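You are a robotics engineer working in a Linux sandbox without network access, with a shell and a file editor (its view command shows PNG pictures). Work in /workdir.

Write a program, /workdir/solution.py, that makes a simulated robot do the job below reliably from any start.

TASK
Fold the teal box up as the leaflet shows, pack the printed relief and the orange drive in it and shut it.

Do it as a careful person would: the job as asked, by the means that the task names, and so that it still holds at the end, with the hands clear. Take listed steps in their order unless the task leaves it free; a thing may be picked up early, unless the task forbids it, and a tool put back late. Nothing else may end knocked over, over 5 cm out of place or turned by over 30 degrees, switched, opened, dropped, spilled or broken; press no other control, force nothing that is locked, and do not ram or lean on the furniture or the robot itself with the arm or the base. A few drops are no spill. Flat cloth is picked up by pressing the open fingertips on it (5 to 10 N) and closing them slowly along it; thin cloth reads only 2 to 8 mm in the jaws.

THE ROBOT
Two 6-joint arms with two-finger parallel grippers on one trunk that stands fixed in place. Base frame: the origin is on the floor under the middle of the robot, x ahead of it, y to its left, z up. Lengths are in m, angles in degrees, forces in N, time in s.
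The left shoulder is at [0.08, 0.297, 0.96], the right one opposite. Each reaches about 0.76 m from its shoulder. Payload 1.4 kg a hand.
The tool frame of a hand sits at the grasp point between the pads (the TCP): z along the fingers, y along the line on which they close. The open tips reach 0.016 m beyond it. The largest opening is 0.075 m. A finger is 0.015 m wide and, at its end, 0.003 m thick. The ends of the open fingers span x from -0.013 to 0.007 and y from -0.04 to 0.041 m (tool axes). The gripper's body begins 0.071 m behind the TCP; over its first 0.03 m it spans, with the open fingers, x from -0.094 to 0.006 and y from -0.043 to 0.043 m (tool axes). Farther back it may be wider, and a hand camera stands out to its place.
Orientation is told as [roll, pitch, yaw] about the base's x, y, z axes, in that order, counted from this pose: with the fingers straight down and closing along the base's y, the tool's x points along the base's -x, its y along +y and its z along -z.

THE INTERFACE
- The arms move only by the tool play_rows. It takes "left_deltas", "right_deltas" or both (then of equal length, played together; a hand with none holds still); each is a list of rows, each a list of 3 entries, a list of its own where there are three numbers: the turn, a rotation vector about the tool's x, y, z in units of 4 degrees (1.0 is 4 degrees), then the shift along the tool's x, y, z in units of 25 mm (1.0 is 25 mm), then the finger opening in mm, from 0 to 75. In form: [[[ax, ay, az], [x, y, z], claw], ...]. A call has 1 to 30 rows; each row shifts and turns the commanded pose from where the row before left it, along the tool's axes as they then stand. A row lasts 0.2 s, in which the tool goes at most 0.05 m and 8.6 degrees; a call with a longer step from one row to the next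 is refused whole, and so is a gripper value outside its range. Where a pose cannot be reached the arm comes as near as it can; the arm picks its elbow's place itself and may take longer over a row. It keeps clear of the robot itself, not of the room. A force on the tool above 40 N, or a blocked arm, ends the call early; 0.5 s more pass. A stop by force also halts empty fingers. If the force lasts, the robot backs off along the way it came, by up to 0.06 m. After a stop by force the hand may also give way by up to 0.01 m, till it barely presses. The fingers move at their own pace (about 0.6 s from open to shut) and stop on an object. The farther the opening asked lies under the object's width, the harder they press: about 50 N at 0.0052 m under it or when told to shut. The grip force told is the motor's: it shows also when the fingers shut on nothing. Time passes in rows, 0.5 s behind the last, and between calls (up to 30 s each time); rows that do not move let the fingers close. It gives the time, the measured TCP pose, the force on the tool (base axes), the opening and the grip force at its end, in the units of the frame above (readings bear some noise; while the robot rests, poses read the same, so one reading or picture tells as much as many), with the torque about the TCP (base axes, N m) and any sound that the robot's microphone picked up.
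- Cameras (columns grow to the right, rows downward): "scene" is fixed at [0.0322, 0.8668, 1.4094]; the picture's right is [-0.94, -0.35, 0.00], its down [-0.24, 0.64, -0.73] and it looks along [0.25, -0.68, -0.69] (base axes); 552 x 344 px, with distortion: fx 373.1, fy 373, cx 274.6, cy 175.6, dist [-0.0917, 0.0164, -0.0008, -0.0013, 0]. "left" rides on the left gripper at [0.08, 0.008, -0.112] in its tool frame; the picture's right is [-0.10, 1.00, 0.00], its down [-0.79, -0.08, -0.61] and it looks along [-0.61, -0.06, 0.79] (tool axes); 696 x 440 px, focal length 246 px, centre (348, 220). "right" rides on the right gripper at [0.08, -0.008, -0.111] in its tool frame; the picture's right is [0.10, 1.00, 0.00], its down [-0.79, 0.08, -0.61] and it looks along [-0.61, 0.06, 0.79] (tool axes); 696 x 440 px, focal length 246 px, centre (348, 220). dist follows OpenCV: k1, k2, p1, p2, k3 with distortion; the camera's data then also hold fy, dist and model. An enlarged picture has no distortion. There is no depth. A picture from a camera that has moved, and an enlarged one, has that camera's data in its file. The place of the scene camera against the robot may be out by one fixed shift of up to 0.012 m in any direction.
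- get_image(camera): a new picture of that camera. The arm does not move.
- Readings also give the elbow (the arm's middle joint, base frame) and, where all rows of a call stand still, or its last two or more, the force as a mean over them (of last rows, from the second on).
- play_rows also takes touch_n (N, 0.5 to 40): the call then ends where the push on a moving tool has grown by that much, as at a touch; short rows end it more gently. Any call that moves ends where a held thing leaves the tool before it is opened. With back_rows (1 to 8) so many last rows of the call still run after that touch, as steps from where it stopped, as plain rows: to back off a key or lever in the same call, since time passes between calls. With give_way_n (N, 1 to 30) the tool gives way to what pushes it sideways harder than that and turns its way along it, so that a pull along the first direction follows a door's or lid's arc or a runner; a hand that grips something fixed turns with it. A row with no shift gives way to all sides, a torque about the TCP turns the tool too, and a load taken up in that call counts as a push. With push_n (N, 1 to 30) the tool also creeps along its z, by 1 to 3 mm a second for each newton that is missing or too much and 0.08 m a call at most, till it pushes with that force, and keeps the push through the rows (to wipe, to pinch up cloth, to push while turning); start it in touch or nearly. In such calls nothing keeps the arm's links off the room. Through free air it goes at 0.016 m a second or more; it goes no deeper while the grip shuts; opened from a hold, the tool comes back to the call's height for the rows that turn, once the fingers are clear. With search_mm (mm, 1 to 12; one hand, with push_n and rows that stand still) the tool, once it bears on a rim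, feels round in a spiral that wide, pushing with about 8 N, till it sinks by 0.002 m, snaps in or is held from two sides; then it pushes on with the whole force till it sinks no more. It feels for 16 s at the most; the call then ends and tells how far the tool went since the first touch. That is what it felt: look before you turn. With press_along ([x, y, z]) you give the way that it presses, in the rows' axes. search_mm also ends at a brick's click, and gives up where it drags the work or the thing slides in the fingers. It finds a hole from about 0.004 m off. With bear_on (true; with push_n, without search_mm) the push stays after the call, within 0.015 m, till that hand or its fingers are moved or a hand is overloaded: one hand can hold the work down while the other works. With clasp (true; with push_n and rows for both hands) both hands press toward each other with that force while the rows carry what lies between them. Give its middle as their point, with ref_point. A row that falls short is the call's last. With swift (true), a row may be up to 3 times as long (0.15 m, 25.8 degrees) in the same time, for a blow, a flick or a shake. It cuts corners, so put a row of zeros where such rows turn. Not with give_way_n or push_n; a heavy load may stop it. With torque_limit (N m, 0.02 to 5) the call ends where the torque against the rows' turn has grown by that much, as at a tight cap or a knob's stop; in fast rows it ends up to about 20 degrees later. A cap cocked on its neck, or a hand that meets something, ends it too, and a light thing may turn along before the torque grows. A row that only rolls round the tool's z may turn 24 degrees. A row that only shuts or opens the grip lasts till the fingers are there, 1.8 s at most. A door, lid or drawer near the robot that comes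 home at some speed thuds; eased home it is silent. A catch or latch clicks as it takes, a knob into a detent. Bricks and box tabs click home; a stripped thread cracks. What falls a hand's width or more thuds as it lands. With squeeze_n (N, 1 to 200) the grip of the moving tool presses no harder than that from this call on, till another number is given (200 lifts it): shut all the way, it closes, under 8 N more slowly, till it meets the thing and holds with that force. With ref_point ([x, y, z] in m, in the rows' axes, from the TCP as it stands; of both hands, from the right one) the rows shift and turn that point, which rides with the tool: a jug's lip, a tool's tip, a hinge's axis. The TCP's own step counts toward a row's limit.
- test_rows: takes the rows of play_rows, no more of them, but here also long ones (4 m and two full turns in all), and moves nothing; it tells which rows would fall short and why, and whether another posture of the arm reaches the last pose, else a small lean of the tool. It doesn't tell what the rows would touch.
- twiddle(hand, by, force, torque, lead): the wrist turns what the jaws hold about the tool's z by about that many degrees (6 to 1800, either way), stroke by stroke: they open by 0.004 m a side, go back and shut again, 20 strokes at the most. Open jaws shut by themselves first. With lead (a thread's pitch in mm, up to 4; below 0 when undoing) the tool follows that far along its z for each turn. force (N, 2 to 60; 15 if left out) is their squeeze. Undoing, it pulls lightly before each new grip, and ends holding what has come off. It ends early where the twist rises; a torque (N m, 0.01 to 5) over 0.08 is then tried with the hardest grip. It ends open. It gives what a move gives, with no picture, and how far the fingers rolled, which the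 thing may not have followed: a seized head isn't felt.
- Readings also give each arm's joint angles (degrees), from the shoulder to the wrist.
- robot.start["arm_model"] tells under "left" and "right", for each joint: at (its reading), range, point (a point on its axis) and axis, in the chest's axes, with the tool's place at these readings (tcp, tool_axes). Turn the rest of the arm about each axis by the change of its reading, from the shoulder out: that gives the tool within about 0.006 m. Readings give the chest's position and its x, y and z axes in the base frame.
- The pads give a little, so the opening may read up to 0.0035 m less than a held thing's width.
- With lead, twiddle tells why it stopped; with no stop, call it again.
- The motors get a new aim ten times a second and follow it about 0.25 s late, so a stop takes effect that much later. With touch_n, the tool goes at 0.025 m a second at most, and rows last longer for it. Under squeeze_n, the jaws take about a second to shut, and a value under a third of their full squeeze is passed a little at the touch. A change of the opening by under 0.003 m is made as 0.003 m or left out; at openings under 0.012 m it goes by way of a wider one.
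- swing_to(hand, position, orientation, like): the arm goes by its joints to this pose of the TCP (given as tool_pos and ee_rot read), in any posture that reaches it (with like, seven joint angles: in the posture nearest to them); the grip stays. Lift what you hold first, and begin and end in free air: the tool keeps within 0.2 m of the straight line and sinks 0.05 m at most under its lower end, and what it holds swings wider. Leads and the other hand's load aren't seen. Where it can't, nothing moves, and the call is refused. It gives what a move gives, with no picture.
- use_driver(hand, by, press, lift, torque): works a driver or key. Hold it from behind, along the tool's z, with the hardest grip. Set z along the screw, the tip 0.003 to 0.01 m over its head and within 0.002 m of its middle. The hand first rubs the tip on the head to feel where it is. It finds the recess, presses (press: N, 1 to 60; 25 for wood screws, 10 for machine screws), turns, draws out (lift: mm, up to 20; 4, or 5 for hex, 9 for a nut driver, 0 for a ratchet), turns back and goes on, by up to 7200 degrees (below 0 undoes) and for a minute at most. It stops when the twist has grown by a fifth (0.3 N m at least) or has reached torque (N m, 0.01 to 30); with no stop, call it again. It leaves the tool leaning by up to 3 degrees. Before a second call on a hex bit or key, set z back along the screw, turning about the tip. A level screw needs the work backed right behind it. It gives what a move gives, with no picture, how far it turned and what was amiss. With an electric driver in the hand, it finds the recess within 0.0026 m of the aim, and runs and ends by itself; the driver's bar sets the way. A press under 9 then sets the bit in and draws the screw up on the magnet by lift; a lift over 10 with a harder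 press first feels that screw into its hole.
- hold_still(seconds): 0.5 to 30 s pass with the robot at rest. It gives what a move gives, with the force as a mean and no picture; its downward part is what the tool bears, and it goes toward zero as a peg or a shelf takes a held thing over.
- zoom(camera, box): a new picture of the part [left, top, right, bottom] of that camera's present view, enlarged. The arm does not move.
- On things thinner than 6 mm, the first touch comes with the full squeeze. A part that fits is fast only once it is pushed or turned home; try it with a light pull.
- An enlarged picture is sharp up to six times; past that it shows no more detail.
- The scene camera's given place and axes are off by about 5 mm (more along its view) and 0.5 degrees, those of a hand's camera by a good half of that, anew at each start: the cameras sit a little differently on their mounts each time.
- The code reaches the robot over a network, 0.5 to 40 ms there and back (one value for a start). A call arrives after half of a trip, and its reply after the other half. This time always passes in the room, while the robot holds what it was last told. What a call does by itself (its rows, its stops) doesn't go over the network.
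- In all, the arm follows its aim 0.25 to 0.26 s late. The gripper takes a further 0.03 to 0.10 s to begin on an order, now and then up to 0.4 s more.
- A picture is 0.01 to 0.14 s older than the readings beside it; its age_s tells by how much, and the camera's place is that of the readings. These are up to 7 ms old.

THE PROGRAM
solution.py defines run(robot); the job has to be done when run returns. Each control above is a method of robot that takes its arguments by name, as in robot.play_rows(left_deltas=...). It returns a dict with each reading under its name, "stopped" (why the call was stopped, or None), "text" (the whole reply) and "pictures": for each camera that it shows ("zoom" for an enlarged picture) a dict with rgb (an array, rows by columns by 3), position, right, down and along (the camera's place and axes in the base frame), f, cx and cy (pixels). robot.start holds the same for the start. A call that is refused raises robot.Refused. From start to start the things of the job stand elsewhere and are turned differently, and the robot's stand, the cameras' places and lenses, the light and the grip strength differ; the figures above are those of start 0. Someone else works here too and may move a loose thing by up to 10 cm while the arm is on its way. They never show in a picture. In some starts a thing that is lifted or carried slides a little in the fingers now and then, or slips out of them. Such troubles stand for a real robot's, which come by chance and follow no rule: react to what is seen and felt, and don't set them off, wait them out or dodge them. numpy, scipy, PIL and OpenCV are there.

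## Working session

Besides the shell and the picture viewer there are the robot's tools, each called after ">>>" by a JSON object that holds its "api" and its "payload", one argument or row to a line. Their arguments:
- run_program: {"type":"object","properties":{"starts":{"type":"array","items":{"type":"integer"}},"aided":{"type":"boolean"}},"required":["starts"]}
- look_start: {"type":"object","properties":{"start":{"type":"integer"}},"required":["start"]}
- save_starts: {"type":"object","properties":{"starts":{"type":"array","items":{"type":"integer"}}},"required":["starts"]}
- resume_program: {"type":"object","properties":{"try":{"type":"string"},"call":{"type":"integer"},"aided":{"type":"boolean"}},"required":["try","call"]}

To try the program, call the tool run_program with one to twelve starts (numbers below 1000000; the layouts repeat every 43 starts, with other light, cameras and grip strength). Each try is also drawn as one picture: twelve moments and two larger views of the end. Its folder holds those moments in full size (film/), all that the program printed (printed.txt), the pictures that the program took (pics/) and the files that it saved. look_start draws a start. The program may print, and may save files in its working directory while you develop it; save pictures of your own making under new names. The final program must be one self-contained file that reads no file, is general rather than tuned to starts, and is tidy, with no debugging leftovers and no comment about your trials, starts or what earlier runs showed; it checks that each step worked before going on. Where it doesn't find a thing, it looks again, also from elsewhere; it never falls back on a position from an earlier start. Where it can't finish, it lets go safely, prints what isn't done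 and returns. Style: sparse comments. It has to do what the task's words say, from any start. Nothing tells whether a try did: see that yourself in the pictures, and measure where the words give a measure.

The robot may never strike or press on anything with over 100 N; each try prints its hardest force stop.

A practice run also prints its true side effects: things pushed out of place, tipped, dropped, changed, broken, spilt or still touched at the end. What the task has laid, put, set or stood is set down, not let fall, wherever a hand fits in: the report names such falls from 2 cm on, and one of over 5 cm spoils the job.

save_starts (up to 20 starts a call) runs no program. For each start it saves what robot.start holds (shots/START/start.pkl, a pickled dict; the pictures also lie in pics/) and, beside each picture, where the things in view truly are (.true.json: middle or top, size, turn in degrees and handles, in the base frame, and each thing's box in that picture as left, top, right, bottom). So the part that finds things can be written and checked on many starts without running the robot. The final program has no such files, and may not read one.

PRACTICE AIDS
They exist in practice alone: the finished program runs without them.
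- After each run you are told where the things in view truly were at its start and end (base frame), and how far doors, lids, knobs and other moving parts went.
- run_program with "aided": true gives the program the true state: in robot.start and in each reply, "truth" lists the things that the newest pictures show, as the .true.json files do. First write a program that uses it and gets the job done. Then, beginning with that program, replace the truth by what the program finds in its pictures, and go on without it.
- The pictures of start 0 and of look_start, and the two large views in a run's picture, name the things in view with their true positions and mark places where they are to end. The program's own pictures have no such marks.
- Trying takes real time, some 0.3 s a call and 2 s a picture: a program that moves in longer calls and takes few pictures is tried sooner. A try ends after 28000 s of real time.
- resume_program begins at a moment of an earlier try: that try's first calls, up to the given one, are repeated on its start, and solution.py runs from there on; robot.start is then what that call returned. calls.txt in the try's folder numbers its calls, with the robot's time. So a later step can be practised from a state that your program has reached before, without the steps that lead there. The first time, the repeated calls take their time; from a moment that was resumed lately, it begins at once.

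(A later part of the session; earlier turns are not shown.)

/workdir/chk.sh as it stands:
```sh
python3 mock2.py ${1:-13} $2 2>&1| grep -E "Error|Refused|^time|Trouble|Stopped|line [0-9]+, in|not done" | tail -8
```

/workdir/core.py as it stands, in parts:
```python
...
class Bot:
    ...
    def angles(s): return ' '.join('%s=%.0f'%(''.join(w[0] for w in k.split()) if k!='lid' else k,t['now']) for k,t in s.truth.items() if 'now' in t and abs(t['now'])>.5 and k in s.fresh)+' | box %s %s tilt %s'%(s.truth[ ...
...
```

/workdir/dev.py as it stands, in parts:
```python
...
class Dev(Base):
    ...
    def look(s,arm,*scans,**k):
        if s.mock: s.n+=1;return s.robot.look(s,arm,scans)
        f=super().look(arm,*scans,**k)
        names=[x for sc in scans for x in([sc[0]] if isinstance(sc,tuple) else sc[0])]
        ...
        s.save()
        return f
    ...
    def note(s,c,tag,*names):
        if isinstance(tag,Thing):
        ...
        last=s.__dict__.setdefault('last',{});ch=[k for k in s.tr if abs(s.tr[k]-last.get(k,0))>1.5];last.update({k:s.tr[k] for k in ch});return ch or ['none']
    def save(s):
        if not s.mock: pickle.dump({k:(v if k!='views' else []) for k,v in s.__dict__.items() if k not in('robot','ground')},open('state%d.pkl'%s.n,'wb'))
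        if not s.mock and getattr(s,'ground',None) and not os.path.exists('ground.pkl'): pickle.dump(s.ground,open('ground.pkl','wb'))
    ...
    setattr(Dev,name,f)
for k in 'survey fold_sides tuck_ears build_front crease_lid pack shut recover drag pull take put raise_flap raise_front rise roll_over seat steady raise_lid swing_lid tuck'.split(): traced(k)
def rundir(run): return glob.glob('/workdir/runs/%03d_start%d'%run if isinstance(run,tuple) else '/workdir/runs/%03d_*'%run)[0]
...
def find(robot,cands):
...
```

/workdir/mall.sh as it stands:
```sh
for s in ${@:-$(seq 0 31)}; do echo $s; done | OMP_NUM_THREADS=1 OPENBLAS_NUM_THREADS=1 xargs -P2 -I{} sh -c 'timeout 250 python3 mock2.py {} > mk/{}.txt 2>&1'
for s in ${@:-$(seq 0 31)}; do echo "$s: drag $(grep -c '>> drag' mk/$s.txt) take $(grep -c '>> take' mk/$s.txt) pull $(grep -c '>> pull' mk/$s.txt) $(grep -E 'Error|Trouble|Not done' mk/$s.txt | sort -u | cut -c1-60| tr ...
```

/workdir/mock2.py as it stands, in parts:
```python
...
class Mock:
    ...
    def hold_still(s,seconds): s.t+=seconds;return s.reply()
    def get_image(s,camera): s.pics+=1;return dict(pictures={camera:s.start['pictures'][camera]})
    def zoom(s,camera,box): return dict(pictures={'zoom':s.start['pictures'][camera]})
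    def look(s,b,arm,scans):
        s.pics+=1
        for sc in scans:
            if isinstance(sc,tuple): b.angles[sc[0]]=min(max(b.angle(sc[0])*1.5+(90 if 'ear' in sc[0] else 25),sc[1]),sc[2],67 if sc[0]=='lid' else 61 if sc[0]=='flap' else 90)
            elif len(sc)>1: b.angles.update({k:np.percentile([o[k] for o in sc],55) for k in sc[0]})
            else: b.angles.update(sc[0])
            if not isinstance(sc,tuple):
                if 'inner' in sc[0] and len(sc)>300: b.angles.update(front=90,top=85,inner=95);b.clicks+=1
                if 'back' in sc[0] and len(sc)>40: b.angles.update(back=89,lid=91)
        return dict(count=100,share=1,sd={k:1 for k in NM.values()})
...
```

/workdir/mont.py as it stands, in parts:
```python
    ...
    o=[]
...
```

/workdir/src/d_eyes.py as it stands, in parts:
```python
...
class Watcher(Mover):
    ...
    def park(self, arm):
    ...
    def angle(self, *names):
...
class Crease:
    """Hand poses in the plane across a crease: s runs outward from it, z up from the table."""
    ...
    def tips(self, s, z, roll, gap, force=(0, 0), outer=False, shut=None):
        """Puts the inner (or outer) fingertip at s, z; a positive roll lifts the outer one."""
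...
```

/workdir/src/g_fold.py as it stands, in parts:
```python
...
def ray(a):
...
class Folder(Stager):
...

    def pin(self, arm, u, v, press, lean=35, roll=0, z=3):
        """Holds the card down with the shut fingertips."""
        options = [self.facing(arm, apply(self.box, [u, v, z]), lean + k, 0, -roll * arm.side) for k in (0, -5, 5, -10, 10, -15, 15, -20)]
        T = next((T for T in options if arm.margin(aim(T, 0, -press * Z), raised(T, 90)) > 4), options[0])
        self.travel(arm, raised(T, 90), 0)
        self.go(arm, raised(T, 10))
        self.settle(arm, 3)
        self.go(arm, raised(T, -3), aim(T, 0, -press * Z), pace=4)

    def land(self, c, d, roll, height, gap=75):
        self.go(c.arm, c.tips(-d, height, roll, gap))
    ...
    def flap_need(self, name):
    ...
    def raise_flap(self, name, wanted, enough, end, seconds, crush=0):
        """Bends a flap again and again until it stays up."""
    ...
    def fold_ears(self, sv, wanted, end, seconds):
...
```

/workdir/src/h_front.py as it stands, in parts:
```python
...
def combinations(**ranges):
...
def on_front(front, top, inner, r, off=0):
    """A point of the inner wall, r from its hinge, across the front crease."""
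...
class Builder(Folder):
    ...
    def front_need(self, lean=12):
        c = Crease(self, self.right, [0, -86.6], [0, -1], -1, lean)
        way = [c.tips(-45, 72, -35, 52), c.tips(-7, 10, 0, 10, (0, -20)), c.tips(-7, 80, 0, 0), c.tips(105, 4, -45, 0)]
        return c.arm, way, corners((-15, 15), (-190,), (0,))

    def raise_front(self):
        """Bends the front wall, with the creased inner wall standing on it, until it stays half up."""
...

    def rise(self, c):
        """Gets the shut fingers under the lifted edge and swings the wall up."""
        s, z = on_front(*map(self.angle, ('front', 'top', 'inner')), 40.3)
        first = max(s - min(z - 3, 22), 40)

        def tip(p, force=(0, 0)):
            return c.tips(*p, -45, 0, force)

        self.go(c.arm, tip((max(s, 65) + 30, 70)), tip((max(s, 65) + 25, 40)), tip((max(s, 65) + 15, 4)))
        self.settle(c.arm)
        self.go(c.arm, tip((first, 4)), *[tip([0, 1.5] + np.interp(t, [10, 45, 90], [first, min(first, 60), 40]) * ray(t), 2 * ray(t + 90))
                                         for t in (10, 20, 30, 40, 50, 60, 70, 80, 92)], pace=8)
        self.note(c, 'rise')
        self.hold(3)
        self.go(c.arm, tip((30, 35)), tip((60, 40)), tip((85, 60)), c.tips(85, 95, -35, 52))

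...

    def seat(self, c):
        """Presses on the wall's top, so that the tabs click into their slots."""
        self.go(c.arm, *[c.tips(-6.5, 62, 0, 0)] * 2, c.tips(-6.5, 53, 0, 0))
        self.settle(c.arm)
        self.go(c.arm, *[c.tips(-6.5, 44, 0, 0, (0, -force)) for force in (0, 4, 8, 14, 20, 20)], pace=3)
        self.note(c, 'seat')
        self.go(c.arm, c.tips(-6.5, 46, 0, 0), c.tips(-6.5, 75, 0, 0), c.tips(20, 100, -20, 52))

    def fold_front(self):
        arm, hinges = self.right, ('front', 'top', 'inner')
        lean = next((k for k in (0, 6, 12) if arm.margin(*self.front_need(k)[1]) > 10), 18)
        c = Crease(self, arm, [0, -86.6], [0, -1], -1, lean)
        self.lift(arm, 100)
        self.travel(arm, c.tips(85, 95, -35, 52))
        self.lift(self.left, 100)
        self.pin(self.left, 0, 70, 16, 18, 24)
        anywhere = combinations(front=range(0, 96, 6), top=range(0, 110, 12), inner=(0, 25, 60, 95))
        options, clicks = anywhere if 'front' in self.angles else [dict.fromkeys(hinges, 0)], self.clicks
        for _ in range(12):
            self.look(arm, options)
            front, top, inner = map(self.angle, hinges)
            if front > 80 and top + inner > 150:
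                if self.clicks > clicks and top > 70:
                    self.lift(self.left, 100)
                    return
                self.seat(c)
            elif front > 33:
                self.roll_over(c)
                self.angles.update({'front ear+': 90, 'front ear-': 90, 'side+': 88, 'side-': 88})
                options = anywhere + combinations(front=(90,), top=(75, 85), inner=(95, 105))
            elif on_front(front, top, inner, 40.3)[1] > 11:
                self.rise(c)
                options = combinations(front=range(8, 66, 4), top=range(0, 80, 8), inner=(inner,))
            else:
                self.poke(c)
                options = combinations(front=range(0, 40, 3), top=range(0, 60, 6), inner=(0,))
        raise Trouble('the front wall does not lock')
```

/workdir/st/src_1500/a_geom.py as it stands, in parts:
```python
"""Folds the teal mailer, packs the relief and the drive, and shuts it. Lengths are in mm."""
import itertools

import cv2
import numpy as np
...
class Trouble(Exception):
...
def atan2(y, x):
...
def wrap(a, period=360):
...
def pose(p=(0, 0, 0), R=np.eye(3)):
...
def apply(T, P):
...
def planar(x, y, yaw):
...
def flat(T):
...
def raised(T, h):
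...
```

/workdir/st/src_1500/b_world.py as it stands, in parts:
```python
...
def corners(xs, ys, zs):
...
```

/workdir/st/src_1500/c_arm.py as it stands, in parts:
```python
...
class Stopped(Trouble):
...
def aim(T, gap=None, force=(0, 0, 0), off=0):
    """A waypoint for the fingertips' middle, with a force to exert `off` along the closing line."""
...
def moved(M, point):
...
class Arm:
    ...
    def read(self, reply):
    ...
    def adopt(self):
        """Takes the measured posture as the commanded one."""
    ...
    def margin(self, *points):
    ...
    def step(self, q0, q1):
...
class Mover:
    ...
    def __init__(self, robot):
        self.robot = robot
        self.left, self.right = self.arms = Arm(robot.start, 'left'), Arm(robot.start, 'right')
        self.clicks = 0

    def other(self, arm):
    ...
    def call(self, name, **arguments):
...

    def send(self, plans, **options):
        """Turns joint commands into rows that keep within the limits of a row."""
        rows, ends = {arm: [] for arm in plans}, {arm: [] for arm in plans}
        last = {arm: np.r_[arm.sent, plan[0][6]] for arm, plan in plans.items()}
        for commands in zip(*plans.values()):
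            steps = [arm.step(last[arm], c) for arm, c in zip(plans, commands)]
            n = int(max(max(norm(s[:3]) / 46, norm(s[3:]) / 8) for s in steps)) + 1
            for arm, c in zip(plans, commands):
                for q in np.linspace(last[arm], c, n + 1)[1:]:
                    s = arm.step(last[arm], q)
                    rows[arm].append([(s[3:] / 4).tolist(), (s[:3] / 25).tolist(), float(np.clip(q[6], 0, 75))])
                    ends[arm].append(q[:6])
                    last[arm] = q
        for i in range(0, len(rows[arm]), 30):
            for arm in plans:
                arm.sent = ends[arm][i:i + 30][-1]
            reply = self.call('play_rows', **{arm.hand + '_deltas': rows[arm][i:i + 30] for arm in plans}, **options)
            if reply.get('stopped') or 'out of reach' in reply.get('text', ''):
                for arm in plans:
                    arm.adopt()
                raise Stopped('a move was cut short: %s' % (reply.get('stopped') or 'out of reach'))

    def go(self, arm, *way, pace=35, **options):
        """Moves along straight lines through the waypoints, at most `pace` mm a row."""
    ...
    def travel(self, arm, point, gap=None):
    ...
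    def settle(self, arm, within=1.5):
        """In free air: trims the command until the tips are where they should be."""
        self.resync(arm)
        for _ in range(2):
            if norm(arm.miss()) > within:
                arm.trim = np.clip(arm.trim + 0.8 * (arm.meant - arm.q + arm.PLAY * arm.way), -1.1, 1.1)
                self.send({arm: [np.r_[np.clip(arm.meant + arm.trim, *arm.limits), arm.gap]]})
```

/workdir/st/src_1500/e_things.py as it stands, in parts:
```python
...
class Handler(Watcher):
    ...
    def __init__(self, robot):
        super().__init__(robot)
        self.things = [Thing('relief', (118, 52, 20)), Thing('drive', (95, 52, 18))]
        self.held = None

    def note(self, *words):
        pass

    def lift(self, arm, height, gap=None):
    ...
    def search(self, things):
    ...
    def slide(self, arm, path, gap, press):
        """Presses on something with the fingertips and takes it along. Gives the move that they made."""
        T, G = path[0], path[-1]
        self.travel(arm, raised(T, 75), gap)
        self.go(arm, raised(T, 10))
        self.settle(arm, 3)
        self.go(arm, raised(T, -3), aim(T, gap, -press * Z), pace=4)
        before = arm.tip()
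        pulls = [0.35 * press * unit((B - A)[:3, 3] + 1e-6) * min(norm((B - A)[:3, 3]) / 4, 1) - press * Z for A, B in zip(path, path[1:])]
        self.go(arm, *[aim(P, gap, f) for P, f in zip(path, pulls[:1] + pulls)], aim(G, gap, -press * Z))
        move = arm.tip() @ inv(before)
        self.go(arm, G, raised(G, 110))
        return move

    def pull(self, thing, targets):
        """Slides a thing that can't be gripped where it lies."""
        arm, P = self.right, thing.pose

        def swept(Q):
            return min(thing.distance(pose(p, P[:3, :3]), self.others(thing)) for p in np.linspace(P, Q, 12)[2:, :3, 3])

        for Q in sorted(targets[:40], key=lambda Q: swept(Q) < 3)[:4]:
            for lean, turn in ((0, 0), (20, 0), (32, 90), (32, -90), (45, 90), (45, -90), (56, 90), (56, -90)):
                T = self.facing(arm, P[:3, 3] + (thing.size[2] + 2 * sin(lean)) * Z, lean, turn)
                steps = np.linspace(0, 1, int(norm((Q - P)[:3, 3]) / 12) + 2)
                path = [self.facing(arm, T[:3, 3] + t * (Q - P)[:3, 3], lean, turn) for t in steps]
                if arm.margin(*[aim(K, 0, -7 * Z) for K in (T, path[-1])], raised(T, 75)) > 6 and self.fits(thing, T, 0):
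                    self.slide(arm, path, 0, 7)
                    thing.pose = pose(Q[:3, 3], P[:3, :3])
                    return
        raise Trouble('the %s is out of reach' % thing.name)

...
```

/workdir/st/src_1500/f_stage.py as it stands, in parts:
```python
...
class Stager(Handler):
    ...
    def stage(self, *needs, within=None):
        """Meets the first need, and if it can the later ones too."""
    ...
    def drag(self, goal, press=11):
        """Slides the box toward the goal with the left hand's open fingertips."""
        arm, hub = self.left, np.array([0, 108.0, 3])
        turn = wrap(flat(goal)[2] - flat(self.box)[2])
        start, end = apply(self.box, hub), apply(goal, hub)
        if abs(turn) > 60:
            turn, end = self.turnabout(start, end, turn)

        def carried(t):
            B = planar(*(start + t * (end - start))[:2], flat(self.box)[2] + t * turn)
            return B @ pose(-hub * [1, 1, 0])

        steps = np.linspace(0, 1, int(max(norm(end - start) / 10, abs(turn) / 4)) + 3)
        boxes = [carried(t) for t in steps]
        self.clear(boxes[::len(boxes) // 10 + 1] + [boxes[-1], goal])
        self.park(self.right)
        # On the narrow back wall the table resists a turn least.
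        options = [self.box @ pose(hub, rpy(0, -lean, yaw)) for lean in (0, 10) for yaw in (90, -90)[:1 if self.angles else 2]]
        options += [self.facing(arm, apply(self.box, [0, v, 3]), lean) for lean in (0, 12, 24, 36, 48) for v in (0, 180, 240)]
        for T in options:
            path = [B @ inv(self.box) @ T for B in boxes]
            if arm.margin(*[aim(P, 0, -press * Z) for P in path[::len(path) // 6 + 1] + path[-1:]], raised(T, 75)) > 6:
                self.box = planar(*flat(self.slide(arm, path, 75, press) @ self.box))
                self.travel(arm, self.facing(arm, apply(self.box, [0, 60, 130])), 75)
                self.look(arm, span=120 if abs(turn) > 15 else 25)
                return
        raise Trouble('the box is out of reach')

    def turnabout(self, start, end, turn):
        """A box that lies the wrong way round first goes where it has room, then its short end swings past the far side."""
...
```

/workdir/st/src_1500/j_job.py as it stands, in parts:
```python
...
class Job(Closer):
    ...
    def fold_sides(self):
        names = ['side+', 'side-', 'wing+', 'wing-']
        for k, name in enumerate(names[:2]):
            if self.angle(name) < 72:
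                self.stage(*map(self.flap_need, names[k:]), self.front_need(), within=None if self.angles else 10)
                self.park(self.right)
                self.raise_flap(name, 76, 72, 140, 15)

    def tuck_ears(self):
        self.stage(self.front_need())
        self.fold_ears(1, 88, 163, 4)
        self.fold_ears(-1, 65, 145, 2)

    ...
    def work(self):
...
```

```bash
cd /workdir; head -12 runs/097_start5/printed.txt | cut -c1-150; ls runs/097_start5/pics | tail; python3 mont.py 2 700 $(ls runs/097_start5/pics/*zoom*.png) $(ls runs/097_start5/pics/*left.png | tail -2)
```

```text
195 >> raise_flap top t=362
198 look l 201 0.83 [390.  131.4   1.2] [-20.   -2.6   0.2] top=1/0
204 sq in [-15.2   2.5] out [48.4  0.7] F [ 1.4 -4.7 21.2] gap 63.6 11 fe-=78
205 roll in [-13.3   3.2] out [31.3 22.5] F [ 0.2 -3.7 13.7] gap 48.6 0 top=4
208 look l 201 0.83 [390.1 129.1   1.4] [-19.9  -4.9   0.4] top=3/4
215 sq in [-16.8   2.1] out [48.7 -0.1] F [ 2.1 -6.9 23. ] gap 65.6 16 
216 roll in [-15.6   3.5] out [36.4 26.3] F [ 1.4 -5.5 15.5] gap 56.8 5 top=25 inn=14
219 look l 211 0.85 [388.2 133.8   1.4] [-21.8  -3.2   0.4] top=6/7
223 sq in [-15.    2.8] out [49.9  1.9] F [ 0.7 -1.7 21. ] gap 64.9 13 top=7 inn=-1
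224 roll in [-22.3   3.3] out [29.3 30. ] F [ 0.8 -2.3 18.5] gap 58.1 3 top=34 inn=14
228 look l 195 0.83 [389.7 132.8   1.4] [-20.3  -4.2   0.4] top=11/14
234 sq in [-18.6   1.7] out [46.7  0.9] F [-0.2 -0.5 20. ] gap 65.3 14 top=14
324_zoom.json
324_zoom.png
336_left.json
336_left.png
348_left.json
348_left.png
357_left.json
357_left.png
358_zoom.json
358_zoom.png
```

View /workdir/v/m.png

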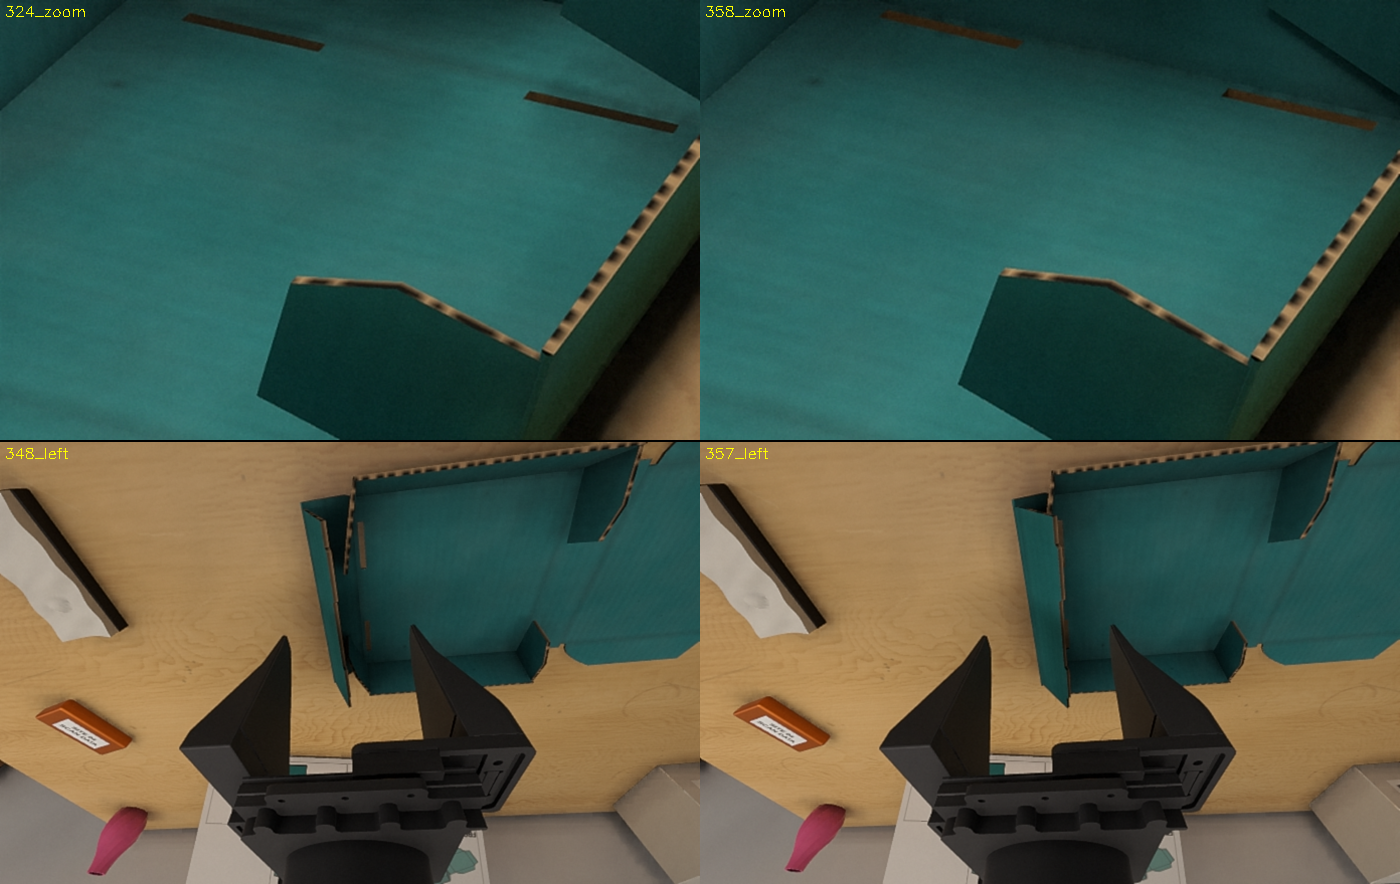

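```bash
cd /workdir
python3 - <<'E'
p='src/g_fold.py';s=open(p).read()
s=s.replace("def pin(self, arm, u, v, press, lean=35, roll=0, z=3):","def pin(self, arm, u, v, press, lean=35, roll=0, brace=0):")
s=s.replace("apply(self.box, [u, v, z]), lean + k","apply(self.box, [u, v, 3]), lean + k")
s=s.replace("""        self.go(arm, raised(T, -3), aim(T, 0, -press * Z), pace=4)

    def land""","""        self.go(arm, raised(T, -3), aim(T, 0, -press * Z), aim(T, 0, -press * Z - brace * self.box[:3, 1]), pace=4)

    def land""")
open(p,'w').write(s)
p='src/h_front.py';s=open(p).read()
a=s.index("    def rise(");b=s.index("    def seat(")
s=s[:a]+'''    def work_to(self, c, point, within=1.5):
        """Goes to a waypoint in contact, leading the command until the tips arrive. The box follows the pinning hand."""
        T, gap, wrench = point
        way, pin = self.box[:3, :3] @ c.way, self.other(c.arm)
        for _ in range(4):
            held = pin.tip()[:3, 3]
            self.go(c.arm, (pose(c.lead * way) @ T, gap, wrench), pace=5)
            slip = pose((pin.tip()[:3, 3] - held) * [1, 1, 0])
            self.box, T = slip @ self.box, slip @ T
            miss = (c.arm.tip() - T)[:3, 3] @ way
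            if abs(miss) < within:
                break
            c.lead = np.clip(c.lead - 1.2 * miss, -20, 20)

    def roll_over(self, c, r=31):
        """The outer finger stands the wall up, the inner one brings the inner wall down over the ears."""
        arm, front, top = c.arm, self.angle('front'), self.angle('top', 'inner')

        def foot(front, height):
            return [0, 1.5] + height * ray(front) + 1.5 * ray(front - 90)

        def astride(front, height, slope, force):
            bend = min(slope - front, 90)
            span = foot(front, height) - on_front(front, bend, slope - front - bend, r, 1.5)
            return c.tips(*foot(front, height), min(atan2(span[1], span[0]), 0), norm(span), force, outer=True)

        c.lead, start = 0, foot(front, 26) + [5, -5]
        self.go(arm, c.tips(*(start + 60), -45, 70, outer=True), c.tips(*(start + 10), -45, 70, outer=True))
        self.settle(arm, 2.5)
        self.go(arm, c.tips(*start, -45, 70, outer=True),
                *[c.tips(*foot(a, 26), -45, 70, (a - front) / 7 * ray(a + 90), outer=True) for a in np.linspace(front, 80, 4)], pace=6)
        self.work_to(c, c.tips(*foot(86, 26), -45, 70, (-5, 0), outer=True))
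        self.note(c, 'up')
        for height, slope, force in ((26, 86 + top - 8, (-5, 0)), (24, 170, (-2, -3)), (20, 185, (0, -6)), (16, 200, (0, -7)), (13, 215, (-1, -7))):
            self.work_to(c, astride(86, height, slope, force))
            self.note(c, slope)
        for slope in (230, 245, 258, 270):
            self.work_to(c, astride(88, 11, slope, (-2, -5)), 2.5)
            self.note(c, slope)
        lead = pose(c.lead * self.box[:3, :3] @ c.way)
        self.go(arm, *[moved(lead, c.tips(2, 12, 0, 9.8, (-1.5, -4), outer=True, shut=4))] * 4)
        self.note(c, 'clamp')
        self.go(arm, c.tips(-8, 12, 0, 9.8), *[c.tips(-18, 12, 0, 30)] * 3, c.tips(-18, 70, 0, 30), c.tips(20, 100, -20, 52))

'''+s[b:]
s=s.replace("""self.go(arm, c.tips(*start, -45, 70, outer=True),""","""self.go(arm, c.tips(*start, -45, 70, outer=True),""").replace("for a in np.linspace(front, 80, 4)], pace=6)","for a in np.linspace(front, 80, 4)], pace=6, squeeze_n=35)")
open(p,'w').write(s)
p='dev.py';s=open(p).read()
s=s.replace("raise_front rise","raise_front")
open(p,'w').write(s)
E
cat > solution.py <<'E'
import sys; sys.path.insert(0,'/workdir')
from dev import *
F=('front','top','inner','front ear-','front ear+','side-','side+')
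def run(robot):
    b=find(robot,[((97,5),314)]);arm=b.right
    b.changed=lambda:F
    lean = next((k for k in (0, 6, 12) if arm.margin(*b.front_need(k)[1]) > 10), 18)
    c = Crease(b, arm, [0, -86.6], [0, -1], -1, lean)
    b.pin(b.left, 0, 70, 16, 18, 24, 3)
    b.travel(arm, c.tips(85, 95, -35, 52))
    b.look(arm);print(lean)
    b.roll_over(c)
    b.seat(c)
    b.look(arm,combinations(front=(90,), top=(75, 85), inner=(95, 105)))
E
sed -i 's/def save(s):/def save(s):\n        keep=s.__dict__.pop("changed",None)\n        try: s.save0()\n        finally:\n            if keep: s.changed=keep\n    def save0(s):/' dev.py; sh chk.sh 5; tail -3 runs/097_start5/calls.txt | cut -c1-100
```

```text
time 34 pics 2 cpu 0 {}
312 539.3 s play_rows
313 539.3 s get_image
314 539.5 s zoom
```

>>> {"api": "resume_program", "payload": {
  "try": "runs/097_start5",
  "call": 314,
  "aided": true
}}

```text
start 5: the program crashed; ended at 556 s after 11 calls; force stops 0; side effects: scan box is still touched; scan box inner is still touched; picture: runs/098_start5/film.png
truly, at the start (base frame, m): teal box middle [0.492, 0.023, 0.741], turned -3.0 degrees; printed relief middle [0.367, -0.213, 0.752], turned 2.0 degrees; teal box inside top [0.492, 0.024, 0.743], turned -3.0 degrees; orange drive middle [0.572, -0.335, 0.749], turned 17.0 degrees; teal box left back ear middle [0.394, 0.136, 0.741], turned to 0.0 degrees (shut 90.0, open 0.0); teal box left side middle [0.389, 0.028, 0.741], turned to 0.0 degrees (shut 90.0, open 0.0); teal box left lid wing middle [0.409, 0.241, 0.741], turned to 0.0 degrees (shut 90.0, open 0.0); teal box back wall middle [0.497, 0.131, 0.741], turned to -0.0 degrees (shut 90.0, open 0.0); teal box left front ear middle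 [0.383, -0.082, 0.741], turned to -0.0 degrees (shut 90.0, open 0.0); teal box lid middle [0.502, 0.234, 0.741], turned to 0.0 degrees (shut 90.0, open 0.0); teal box front wall middle [0.486, -0.085, 0.741], turned to -0.0 degrees (shut 90.0, open 0.0); teal box wall top middle [0.485, -0.11, 0.741], turned to 0.0 degrees (shut 90.0, open 0.0); teal box inner wall middle [0.483, -0.135, 0.741], turned to 0.0 degrees (shut 90.0, open 0.0); teal box right back ear middle [0.6, 0.125, 0.741], turned to 0.0 degrees (shut 90.0, open 0.0); teal box right side middle [0.595, 0.017, 0.741], turned to 0.0 degrees (shut 90.0, open 0.0); teal box lid flap middle [0.508, 0.332, 0.741], turned to 0.0 degrees (shut 90.0, open 0.0)
truly, at the end (base frame, m): teal box middle [0.41, 0.143, 0.742], turned 2.0 degrees; printed relief middle [0.367, -0.213, 0.752], turned 2.0 degrees; teal box inside top [0.409, 0.145, 0.743], turned 2.0 degrees; orange drive middle [0.572, -0.335, 0.749], turned 17.0 degrees; teal box wall top middle [0.413, 0.055, 0.786], turned to 73.9 degrees (shut 90.0, open 0.0); teal box front wall middle [0.413, 0.054, 0.763], turned to 84.4 degrees (shut 90.0, open 0.0); teal box inner wall middle [0.412, 0.078, 0.794], turned to 1.7 degrees (shut 90.0, open 0.0); teal box back wall middle [0.406, 0.251, 0.742], turned to -0.0 degrees (shut 90.0, open 0.0); teal box right back ear middle [0.468, 0.226, 0.767], turned to 95.4 degrees (shut 90.0, open 0.0); teal box right front ear middle [0.471, 0.067, 0.767], turned to 101.8 degrees (shut 90.0, open 0.0); teal box left front ear middle [0.353, 0.063, 0.767], turned to 101.6 degrees (shut 90.0, open 0.0); teal box left back ear middle [0.346, 0.224, 0.767], turned to 90.5 degrees (shut 90.0, open 0.0); teal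 box right side middle [0.495, 0.146, 0.763], turned to 80.4 degrees (shut 90.0, open 0.0); teal box left side middle [0.325, 0.14, 0.763], turned to 80.5 degrees (shut 90.0, open 0.0); teal box lid middle [0.402, 0.354, 0.742], turned to 0.0 degrees (shut 90.0, open 0.0); teal box right lid wing middle [0.496, 0.36, 0.742], turned to 0.2 degrees (shut 90.0, open 0.0)
truly, parts that move: teal box left back ear turns from 90 (shut) to 0 (open) degrees: 0 at the start, 0 to 91.1 on the way, 90.5 at the end; teal box left side turns from 90 (shut) to 0 (open) degrees: 0 at the start, 0 to 80.5 on the way, 80.5 at the end; teal box left lid wing turns from 90 (shut) to 0 (open) degrees: 0 at the start, 0 to 0.3 on the way, 0.3 at the end; teal box back wall turns from 90 (shut) to 0 (open) degrees: -0 at the start, -0.3 to 0.6 on the way, -0 at the end; teal box left front ear turns from 90 (shut) to 0 (open) degrees: -0 at the start, -0 to 135 on the way, 101.6 at the end; teal box lid turns from 90 (shut) to 0 (open) degrees: 0 at the start, -0.1 to 0.1 on the way, 0 at the end; teal box front wall turns from 90 (shut) to 0 (open) degrees: -0 at the start, -0.1 to 99.5 on the way, 84.4 at the end; teal box wall top turns from 90 (shut) to 0 (open) degrees: 0 at the start, 0 to 141.5 on the way, 73.9 at the end
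319 look r 93 0.87 [389.7 141.4   1.9] [-19.3   4.4   0.9] fe+=71/80
12
319 >> roll_over t=548
323 up in [-45.3  74.8] out [ 5.2 25.3] F [-0.8 -8.1 -0.1] gap 70.7 2 fro=90 top=61 fe-=109 fe+=108 s-=74 s+=75
325 STOP stopped in row 3 (right hand): the held thing left the tool; the commanded pose is now the measured one
Traceback (most recent call last):
  File "solution.py", line 12, in run
    b.roll_over(c)
    ~~~~~~~~~~~^^^
  File "/workdir/dev.py", line 65, in f
    r=getattr(Base,name)(s,*a,**k)
  File "/workdir/src/h_front.py", line 70, in roll_over
    self.work_to(c, astride(86, height, slope, force))
    ~~~~~~~~~~~~^^^^^^^^^^^^^^^^^^^^^^^^^^^^^^^^^^^^^^
  File "/workdir/src/h_front.py", line 42, in work_to
    self.go(c.arm, (pose(c.lead * way) @ T, gap, wrench), pace=5)
    ~~~~~~~^^^^^^^^^^^^^^^^^^^^^^^^^^^^^^^^^^^^^^^^^^^^^^^^^^^^^^
  File "/workdir/src/c_arm.py", line 224, in go
    self.send({arm: plan}, **options)
    ~~~~~~~~~^^^^^^^^^^^^^^^^^^^^^^^^
  File "/workdir/src/c_arm.py", line 211, in send
    raise Stopped('a move was cut short: %s' % (reply.get('stopped') or 'out of reach'))
c_arm.Stopped: a move was cut short: stopped in row 3 (right hand): the held thing left the tool; the commanded pose is now the measured one
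```

```bash
cd /workdir && python3 mont.py 3 600 shots/7/pics/000_scene.png shots/8/pics/000_scene.png shots/17/pics/000_scene.png shots/7/pics/000_left.png shots/8/pics/000_left.png shots/17/pics/000_left.png; python3 tab.py 2>/dev/null | grep -E "^ ?(7|8|17)\b"
```

```text
7 box [0.464, 0.326, 0.741] [0.163, 0.173] 161.0 liddir 0 | rel [0.418, -0.137] -170.0 | drv [0.6, -0.067] 35.0 | lf None L [0.2456, 0.5974, 0.9541] R [0.3858, -0.4342, 0.9481]
8 box [0.437, 0.235, 0.741] [0.163, 0.173] 157.0 liddir -112 | rel [0.442, -0.136] -97.0 | drv [0.559, -0.097] 84.0 | lf None L [0.3604, 0.2349, 0.9517] R [0.3541, -0.4912, 0.9513]
17 box [0.386, 0.273, 0.741] [0.163, 0.173] -161.0 liddir -71 | rel [0.354, -0.123] -72.0 | drv [0.677, -0.1] -61.0 | lf None L [0.3404, 0.2453, 0.9513] R [0.2968, -0.4046, 0.95]
```

View /workdir/v/m.png

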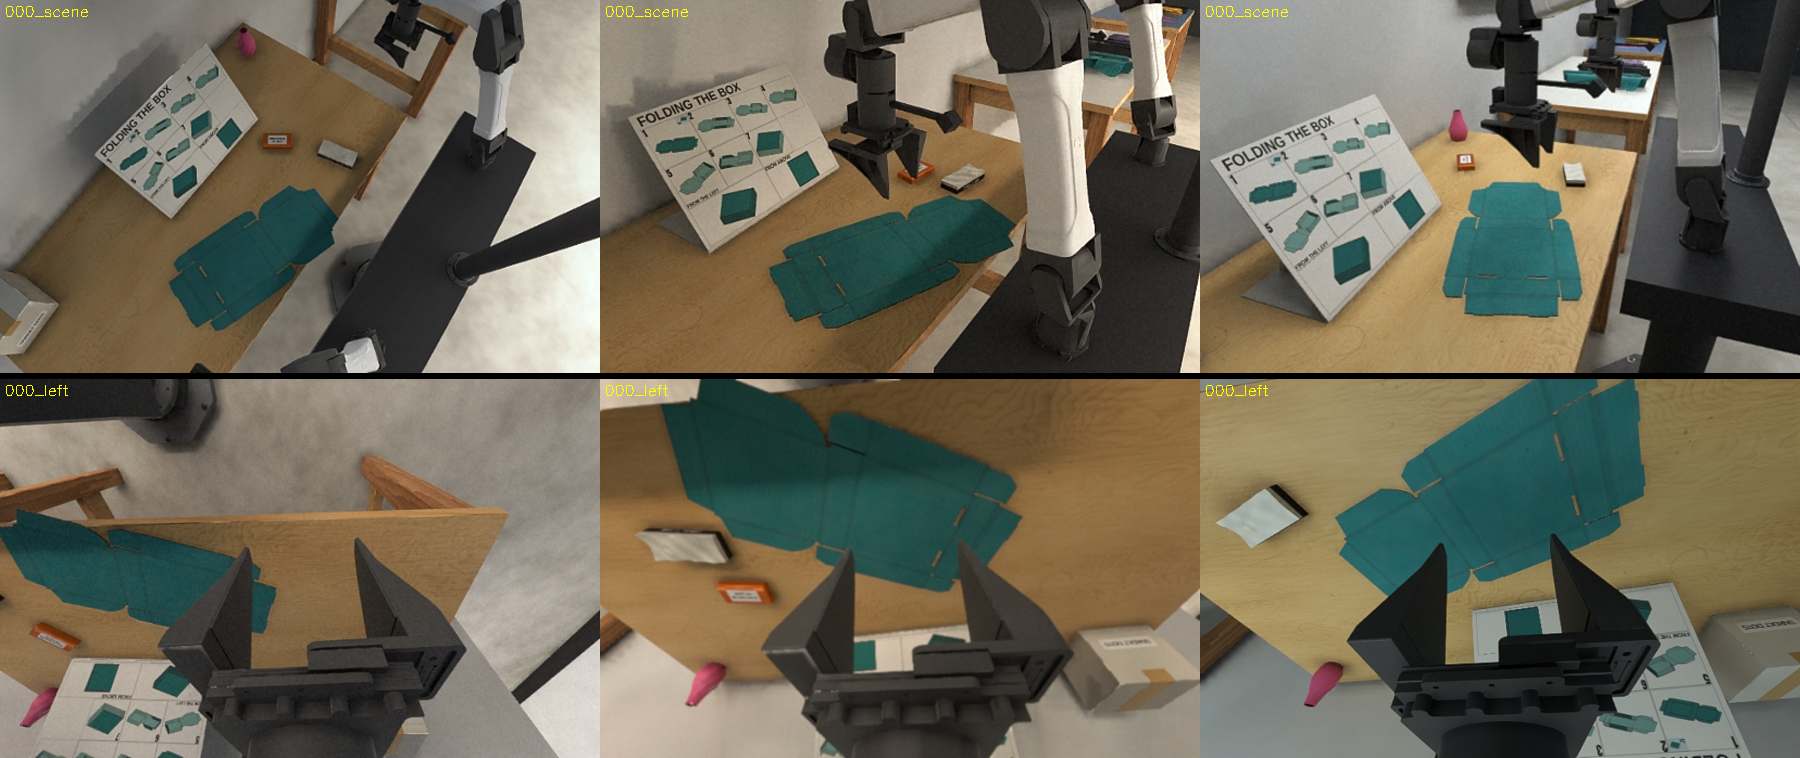

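```bash
cd /workdir && python3 - <<'E'
p='src/a_geom.py';s=open(p).read()
s=s.replace("import itertools\n","import itertools\nimport re\n")
open(p,'w').write(s)
p='src/c_arm.py';s=open(p).read()
a=s.index("    def send(");b=s.index("    def go(")
s=s[:a]+'''    def send(self, arm, plan, **options):
        """Plays joint commands, cut into rows that keep within the limits of a row."""
        way = [np.r_[arm.sent, plan[0][6]]]
        for command in plan:
            s = arm.step(way[-1], command)
            way += list(np.linspace(way[-1], command, int(max(norm(s[:3]) / 46, norm(s[3:]) / 8)) + 2)[1:])
        steps = [(arm.step(a, b), float(np.clip(b[6], 0, 75))) for a, b in zip(way, way[1:31])]
        rows = [[(s[3:] / 4).tolist(), (s[:3] / 25).tolist(), gap] for s, gap in steps]
        reply = self.call('play_rows', **{arm.hand + '_deltas': rows}, **options)
        arm.sent, rest = way[len(rows)][:6], way[len(rows) + 1:]
        stop = reply.get('stopped') or ('out of reach' if 'out of reach' in reply.get('text', '') else '')
        row = re.search(r'row (\\d+).*left the tool', stop)
        if row and not self.held:
            # Card that slips out from between the pads ends the call too.
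            arm.sent, rest = arm.q.copy(), way[min(int(row[1]) + 1, len(way) - 1):]
        elif stop:
            arm.adopt()
            raise Stopped('a move was cut short: %s' % stop)
        if rest:
            self.send(arm, rest, **options)

'''+s[b:]
s=s.replace("self.send({arm: plan}, **options)","self.send(arm, plan, **options)")
s=s.replace("self.send({arm: [np.r_[np.clip(arm.meant + arm.trim, *arm.limits), arm.gap]]})","self.send(arm, [np.r_[np.clip(arm.meant + arm.trim, *arm.limits), arm.gap]])")
s=s.replace("        self.clicks = 0\n","        self.clicks, self.held = 0, None\n")
open(p,'w').write(s)

p='src/e_things.py';s=open(p).read()
s=s.replace("        self.held = None\n\n    def note","\n    def note")
a=s.index("        before = arm.tip()\n");b=s.index("    def pull(")
s=s[:a]+'''        before, lead = arm.tip(), np.zeros(3)

        def toward(P, way):
            return aim(P, gap, 0.33 * press * way / max(norm(way), 3) - press * Z)

        def short():
            return (G - T - arm.tip() + before)[:3, 3] * [1, 1, 0]

        self.go(arm, toward(T, (path[1] - T)[:3, 3]), *[toward(B, (B - A)[:3, 3]) for A, B in zip(path, path[1:])])
        for _ in range(3):
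            if norm(short()) > 4:
                lead += 0.7 * short()
                self.go(arm, toward(pose(lead) @ G, short()))
        move, G = arm.tip() @ inv(before), pose(-short()) @ G
        self.go(arm, aim(G, gap, -press * Z), G, raised(G, 110))
        return move

'''+s[b:]
s=s.replace("""                    self.slide(arm, path, 0, 7)
                    thing.pose = pose(Q[:3, 3], P[:3, :3])""","""                    self.slide(arm, path, 0, 7)
                    thing.pose = pose(Q[:3, 3], P[:3, :3])""")
open(p,'w').write(s)

p='src/f_stage.py';s=open(p).read()
a=s.index("        def carried(t):");b=s.index("        boxes = [")
s=s[:a]+'''        # The box follows a twist only while it slides lengthwise, so it is swayed to and fro.
        sways = np.ceil(max(2.5 * abs(turn) - abs((end - start) @ self.box[:3, 1]), 0) / 70) * (abs(turn) > 3)

        def carried(t):
            B = planar(*(start + t * (end - start))[:2], flat(self.box)[2] + t * turn)
            return B @ pose((70 * abs(wrap(sways * t, 1)) * (1 if abs(turn) < 60 else -1) - hub[1]) * Y)

        steps = np.linspace(0, 1, int(8 * max(sways, 1) * (norm(end - start) // (80 * max(sways, 1)) + 1)) + 1)
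'''+s[b:]
s=s.replace("""            turn, end = self.turnabout(start, end, turn)

        # The""","""            turn, end = self.turnabout(start, end, turn)
        # The""")
open(p,'w').write(s)

p='src/h_front.py';s=open(p).read()
a=s.index("    def fold_front(")
s=s[:a]+'''    def fold_front(self):
        arm = self.right
        self.lift(arm, 120)
        self.park(arm)
        if self.angles.setdefault('front', 0) < 10:
            self.raise_flap('top', 70, 66, 145, 3)
        self.raise_front()
        lean = next((k for k in (0, 6, 12) if arm.margin(*self.front_need(k)[1]) > 10), 18)
        c, clicks = Crease(self, arm, [0, -86.6], [0, -1], -1, lean), self.clicks
        self.pin(self.left, 0, 70, 16, 18, 24, 3)
        self.travel(arm, c.tips(85, 95, -35, 52))
        self.look(arm)
        for _ in range(5):
            if self.angle('top', 'inner') < 150:
                self.roll_over(c)
                self.angles.update({'front ear+': 90, 'front ear-': 90, 'side+': 88, 'side-': 88})
            else:
                self.seat(c)
            self.look(arm, combinations(front=range(42, 96, 6), top=(60, 80), inner=(0, 25, 50)) + combinations(front=(90,), top=(75, 85), inner=(95, 105)))
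            if self.clicks > clicks and self.angle('top', 'inner') > 150:
                self.lift(self.left, 100)
                return
        raise Trouble('the front wall does not lock')
'''
s=s.replace("""        way = [c.tips(-45, 72, -35, 52), c.tips(-7, 10, 0, 10, (0, -20)), c.tips(-7, 80, 0, 0), c.tips(105, 4, -45, 0)]
        return c.arm, way, corners((-15, 15), (-190,), (0,))""","""        way = [c.tips(-45, 72, -45, 70), c.tips(-7, 10, 0, 10, (0, -20)), c.tips(-7, 80, 0, 0), c.tips(30, 130, -45, 70)]
        return c.arm, way, corners((-15, 15), (-190,), (0,))""")
open(p,'w').write(s)

p='src/j_job.py';s=open(p).read()
s=s.replace("""            if self.angle(name) < 72:""","""            if self.angle(name) < 78:""")
s=s.replace("self.raise_flap(name, 76, 72, 140, 15)","self.raise_flap(name, 84, 82, 138, 8, 20)")
s=s.replace("self.fold_ears(-1, 65, 145, 2)","self.fold_ears(-1, 80, 152, 3)")
s=s.replace("self.stage(self.front_need())","self.stage(self.front_need(), self.flap_need('top'))")
open(p,'w').write(s)
p='mock2.py';s=open(p).read()
s=s.replace("if 'inner' in sc[0] and len(sc)>300: b.angles.update(front=90,top=85,inner=95);b.clicks+=1","if 'inner' in sc[0]: b.angles.update(front=90,top=85,inner=95);b.clicks+=1\n                elif 'front' in sc[0]: b.angles['front']=min(f0+20,55)")
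s=s.replace("        s.pics+=1\n        for sc in scans:","        s.pics+=1;f0=b.angle('front')\n        for sc in scans:")
s=s.replace("61 if sc[0]=='flap' else 90","61 if sc[0]=='flap' else 78 if sc[0]=='top' else 90")
open(p,'w').write(s)
E
cp st/full.py solution.py; sh mall.sh 5 13 10 7 8 17 0 2
```

```text
5: drag 1 take 2 pull 0  time 597 pics 36 cpu 8 tuck apart 21 322 r 377 77 853
13: drag 1 take 2 pull 0  time 596 pics 36 cpu 8 swing_lid miss -3 318 l 447 461 890 tuck apart 21 322 r 387 77 853
10: drag 1 take 2 pull 0  time 600 pics 36 cpu 8 tuck apart 21 321 r 367 77 853
7: drag 2 take 2 pull 0  time 628 pics 37 cpu 9 swing_lid miss -11 328 l 467 461 890 tuck apart 21 332 r 407 77 853
8: drag 2 take 3 pull 0  time 655 pics 37 cpu 11 tuck apart 21 349 r 372 77 853
17: drag 3 take 3 pull 1  time 693 pics 38 cpu 13 tuck apart 21 367 r 367 77 853
0: drag 2 take 3 pull 1  time 651 pics 37 cpu 11 tuck apart 21 353 r 337 77 853
2: drag 1 take 2 pull 4 Not done: pack the relief and the drive; shut the lid|Trouble: the relief is out of reach| time 583 pics 32 cpu 15 
```

```bash
cd /workdir && cat > st/once.py <<'E'
import sys; sys.path.insert(0,'/workdir')
from dev import *
class Quit(Exception): pass
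def quit(s): raise Quit()
def run(robot):
    Dev.recover=quit
    try: Dev(robot).work()
    except Quit: pass
E
cp st/once.py solution.py; sh chk.sh 5
```

```text
time 597 pics 36 cpu 8 {'tuck apart': (21, 322, 'r', 377, 77, 853)}
```

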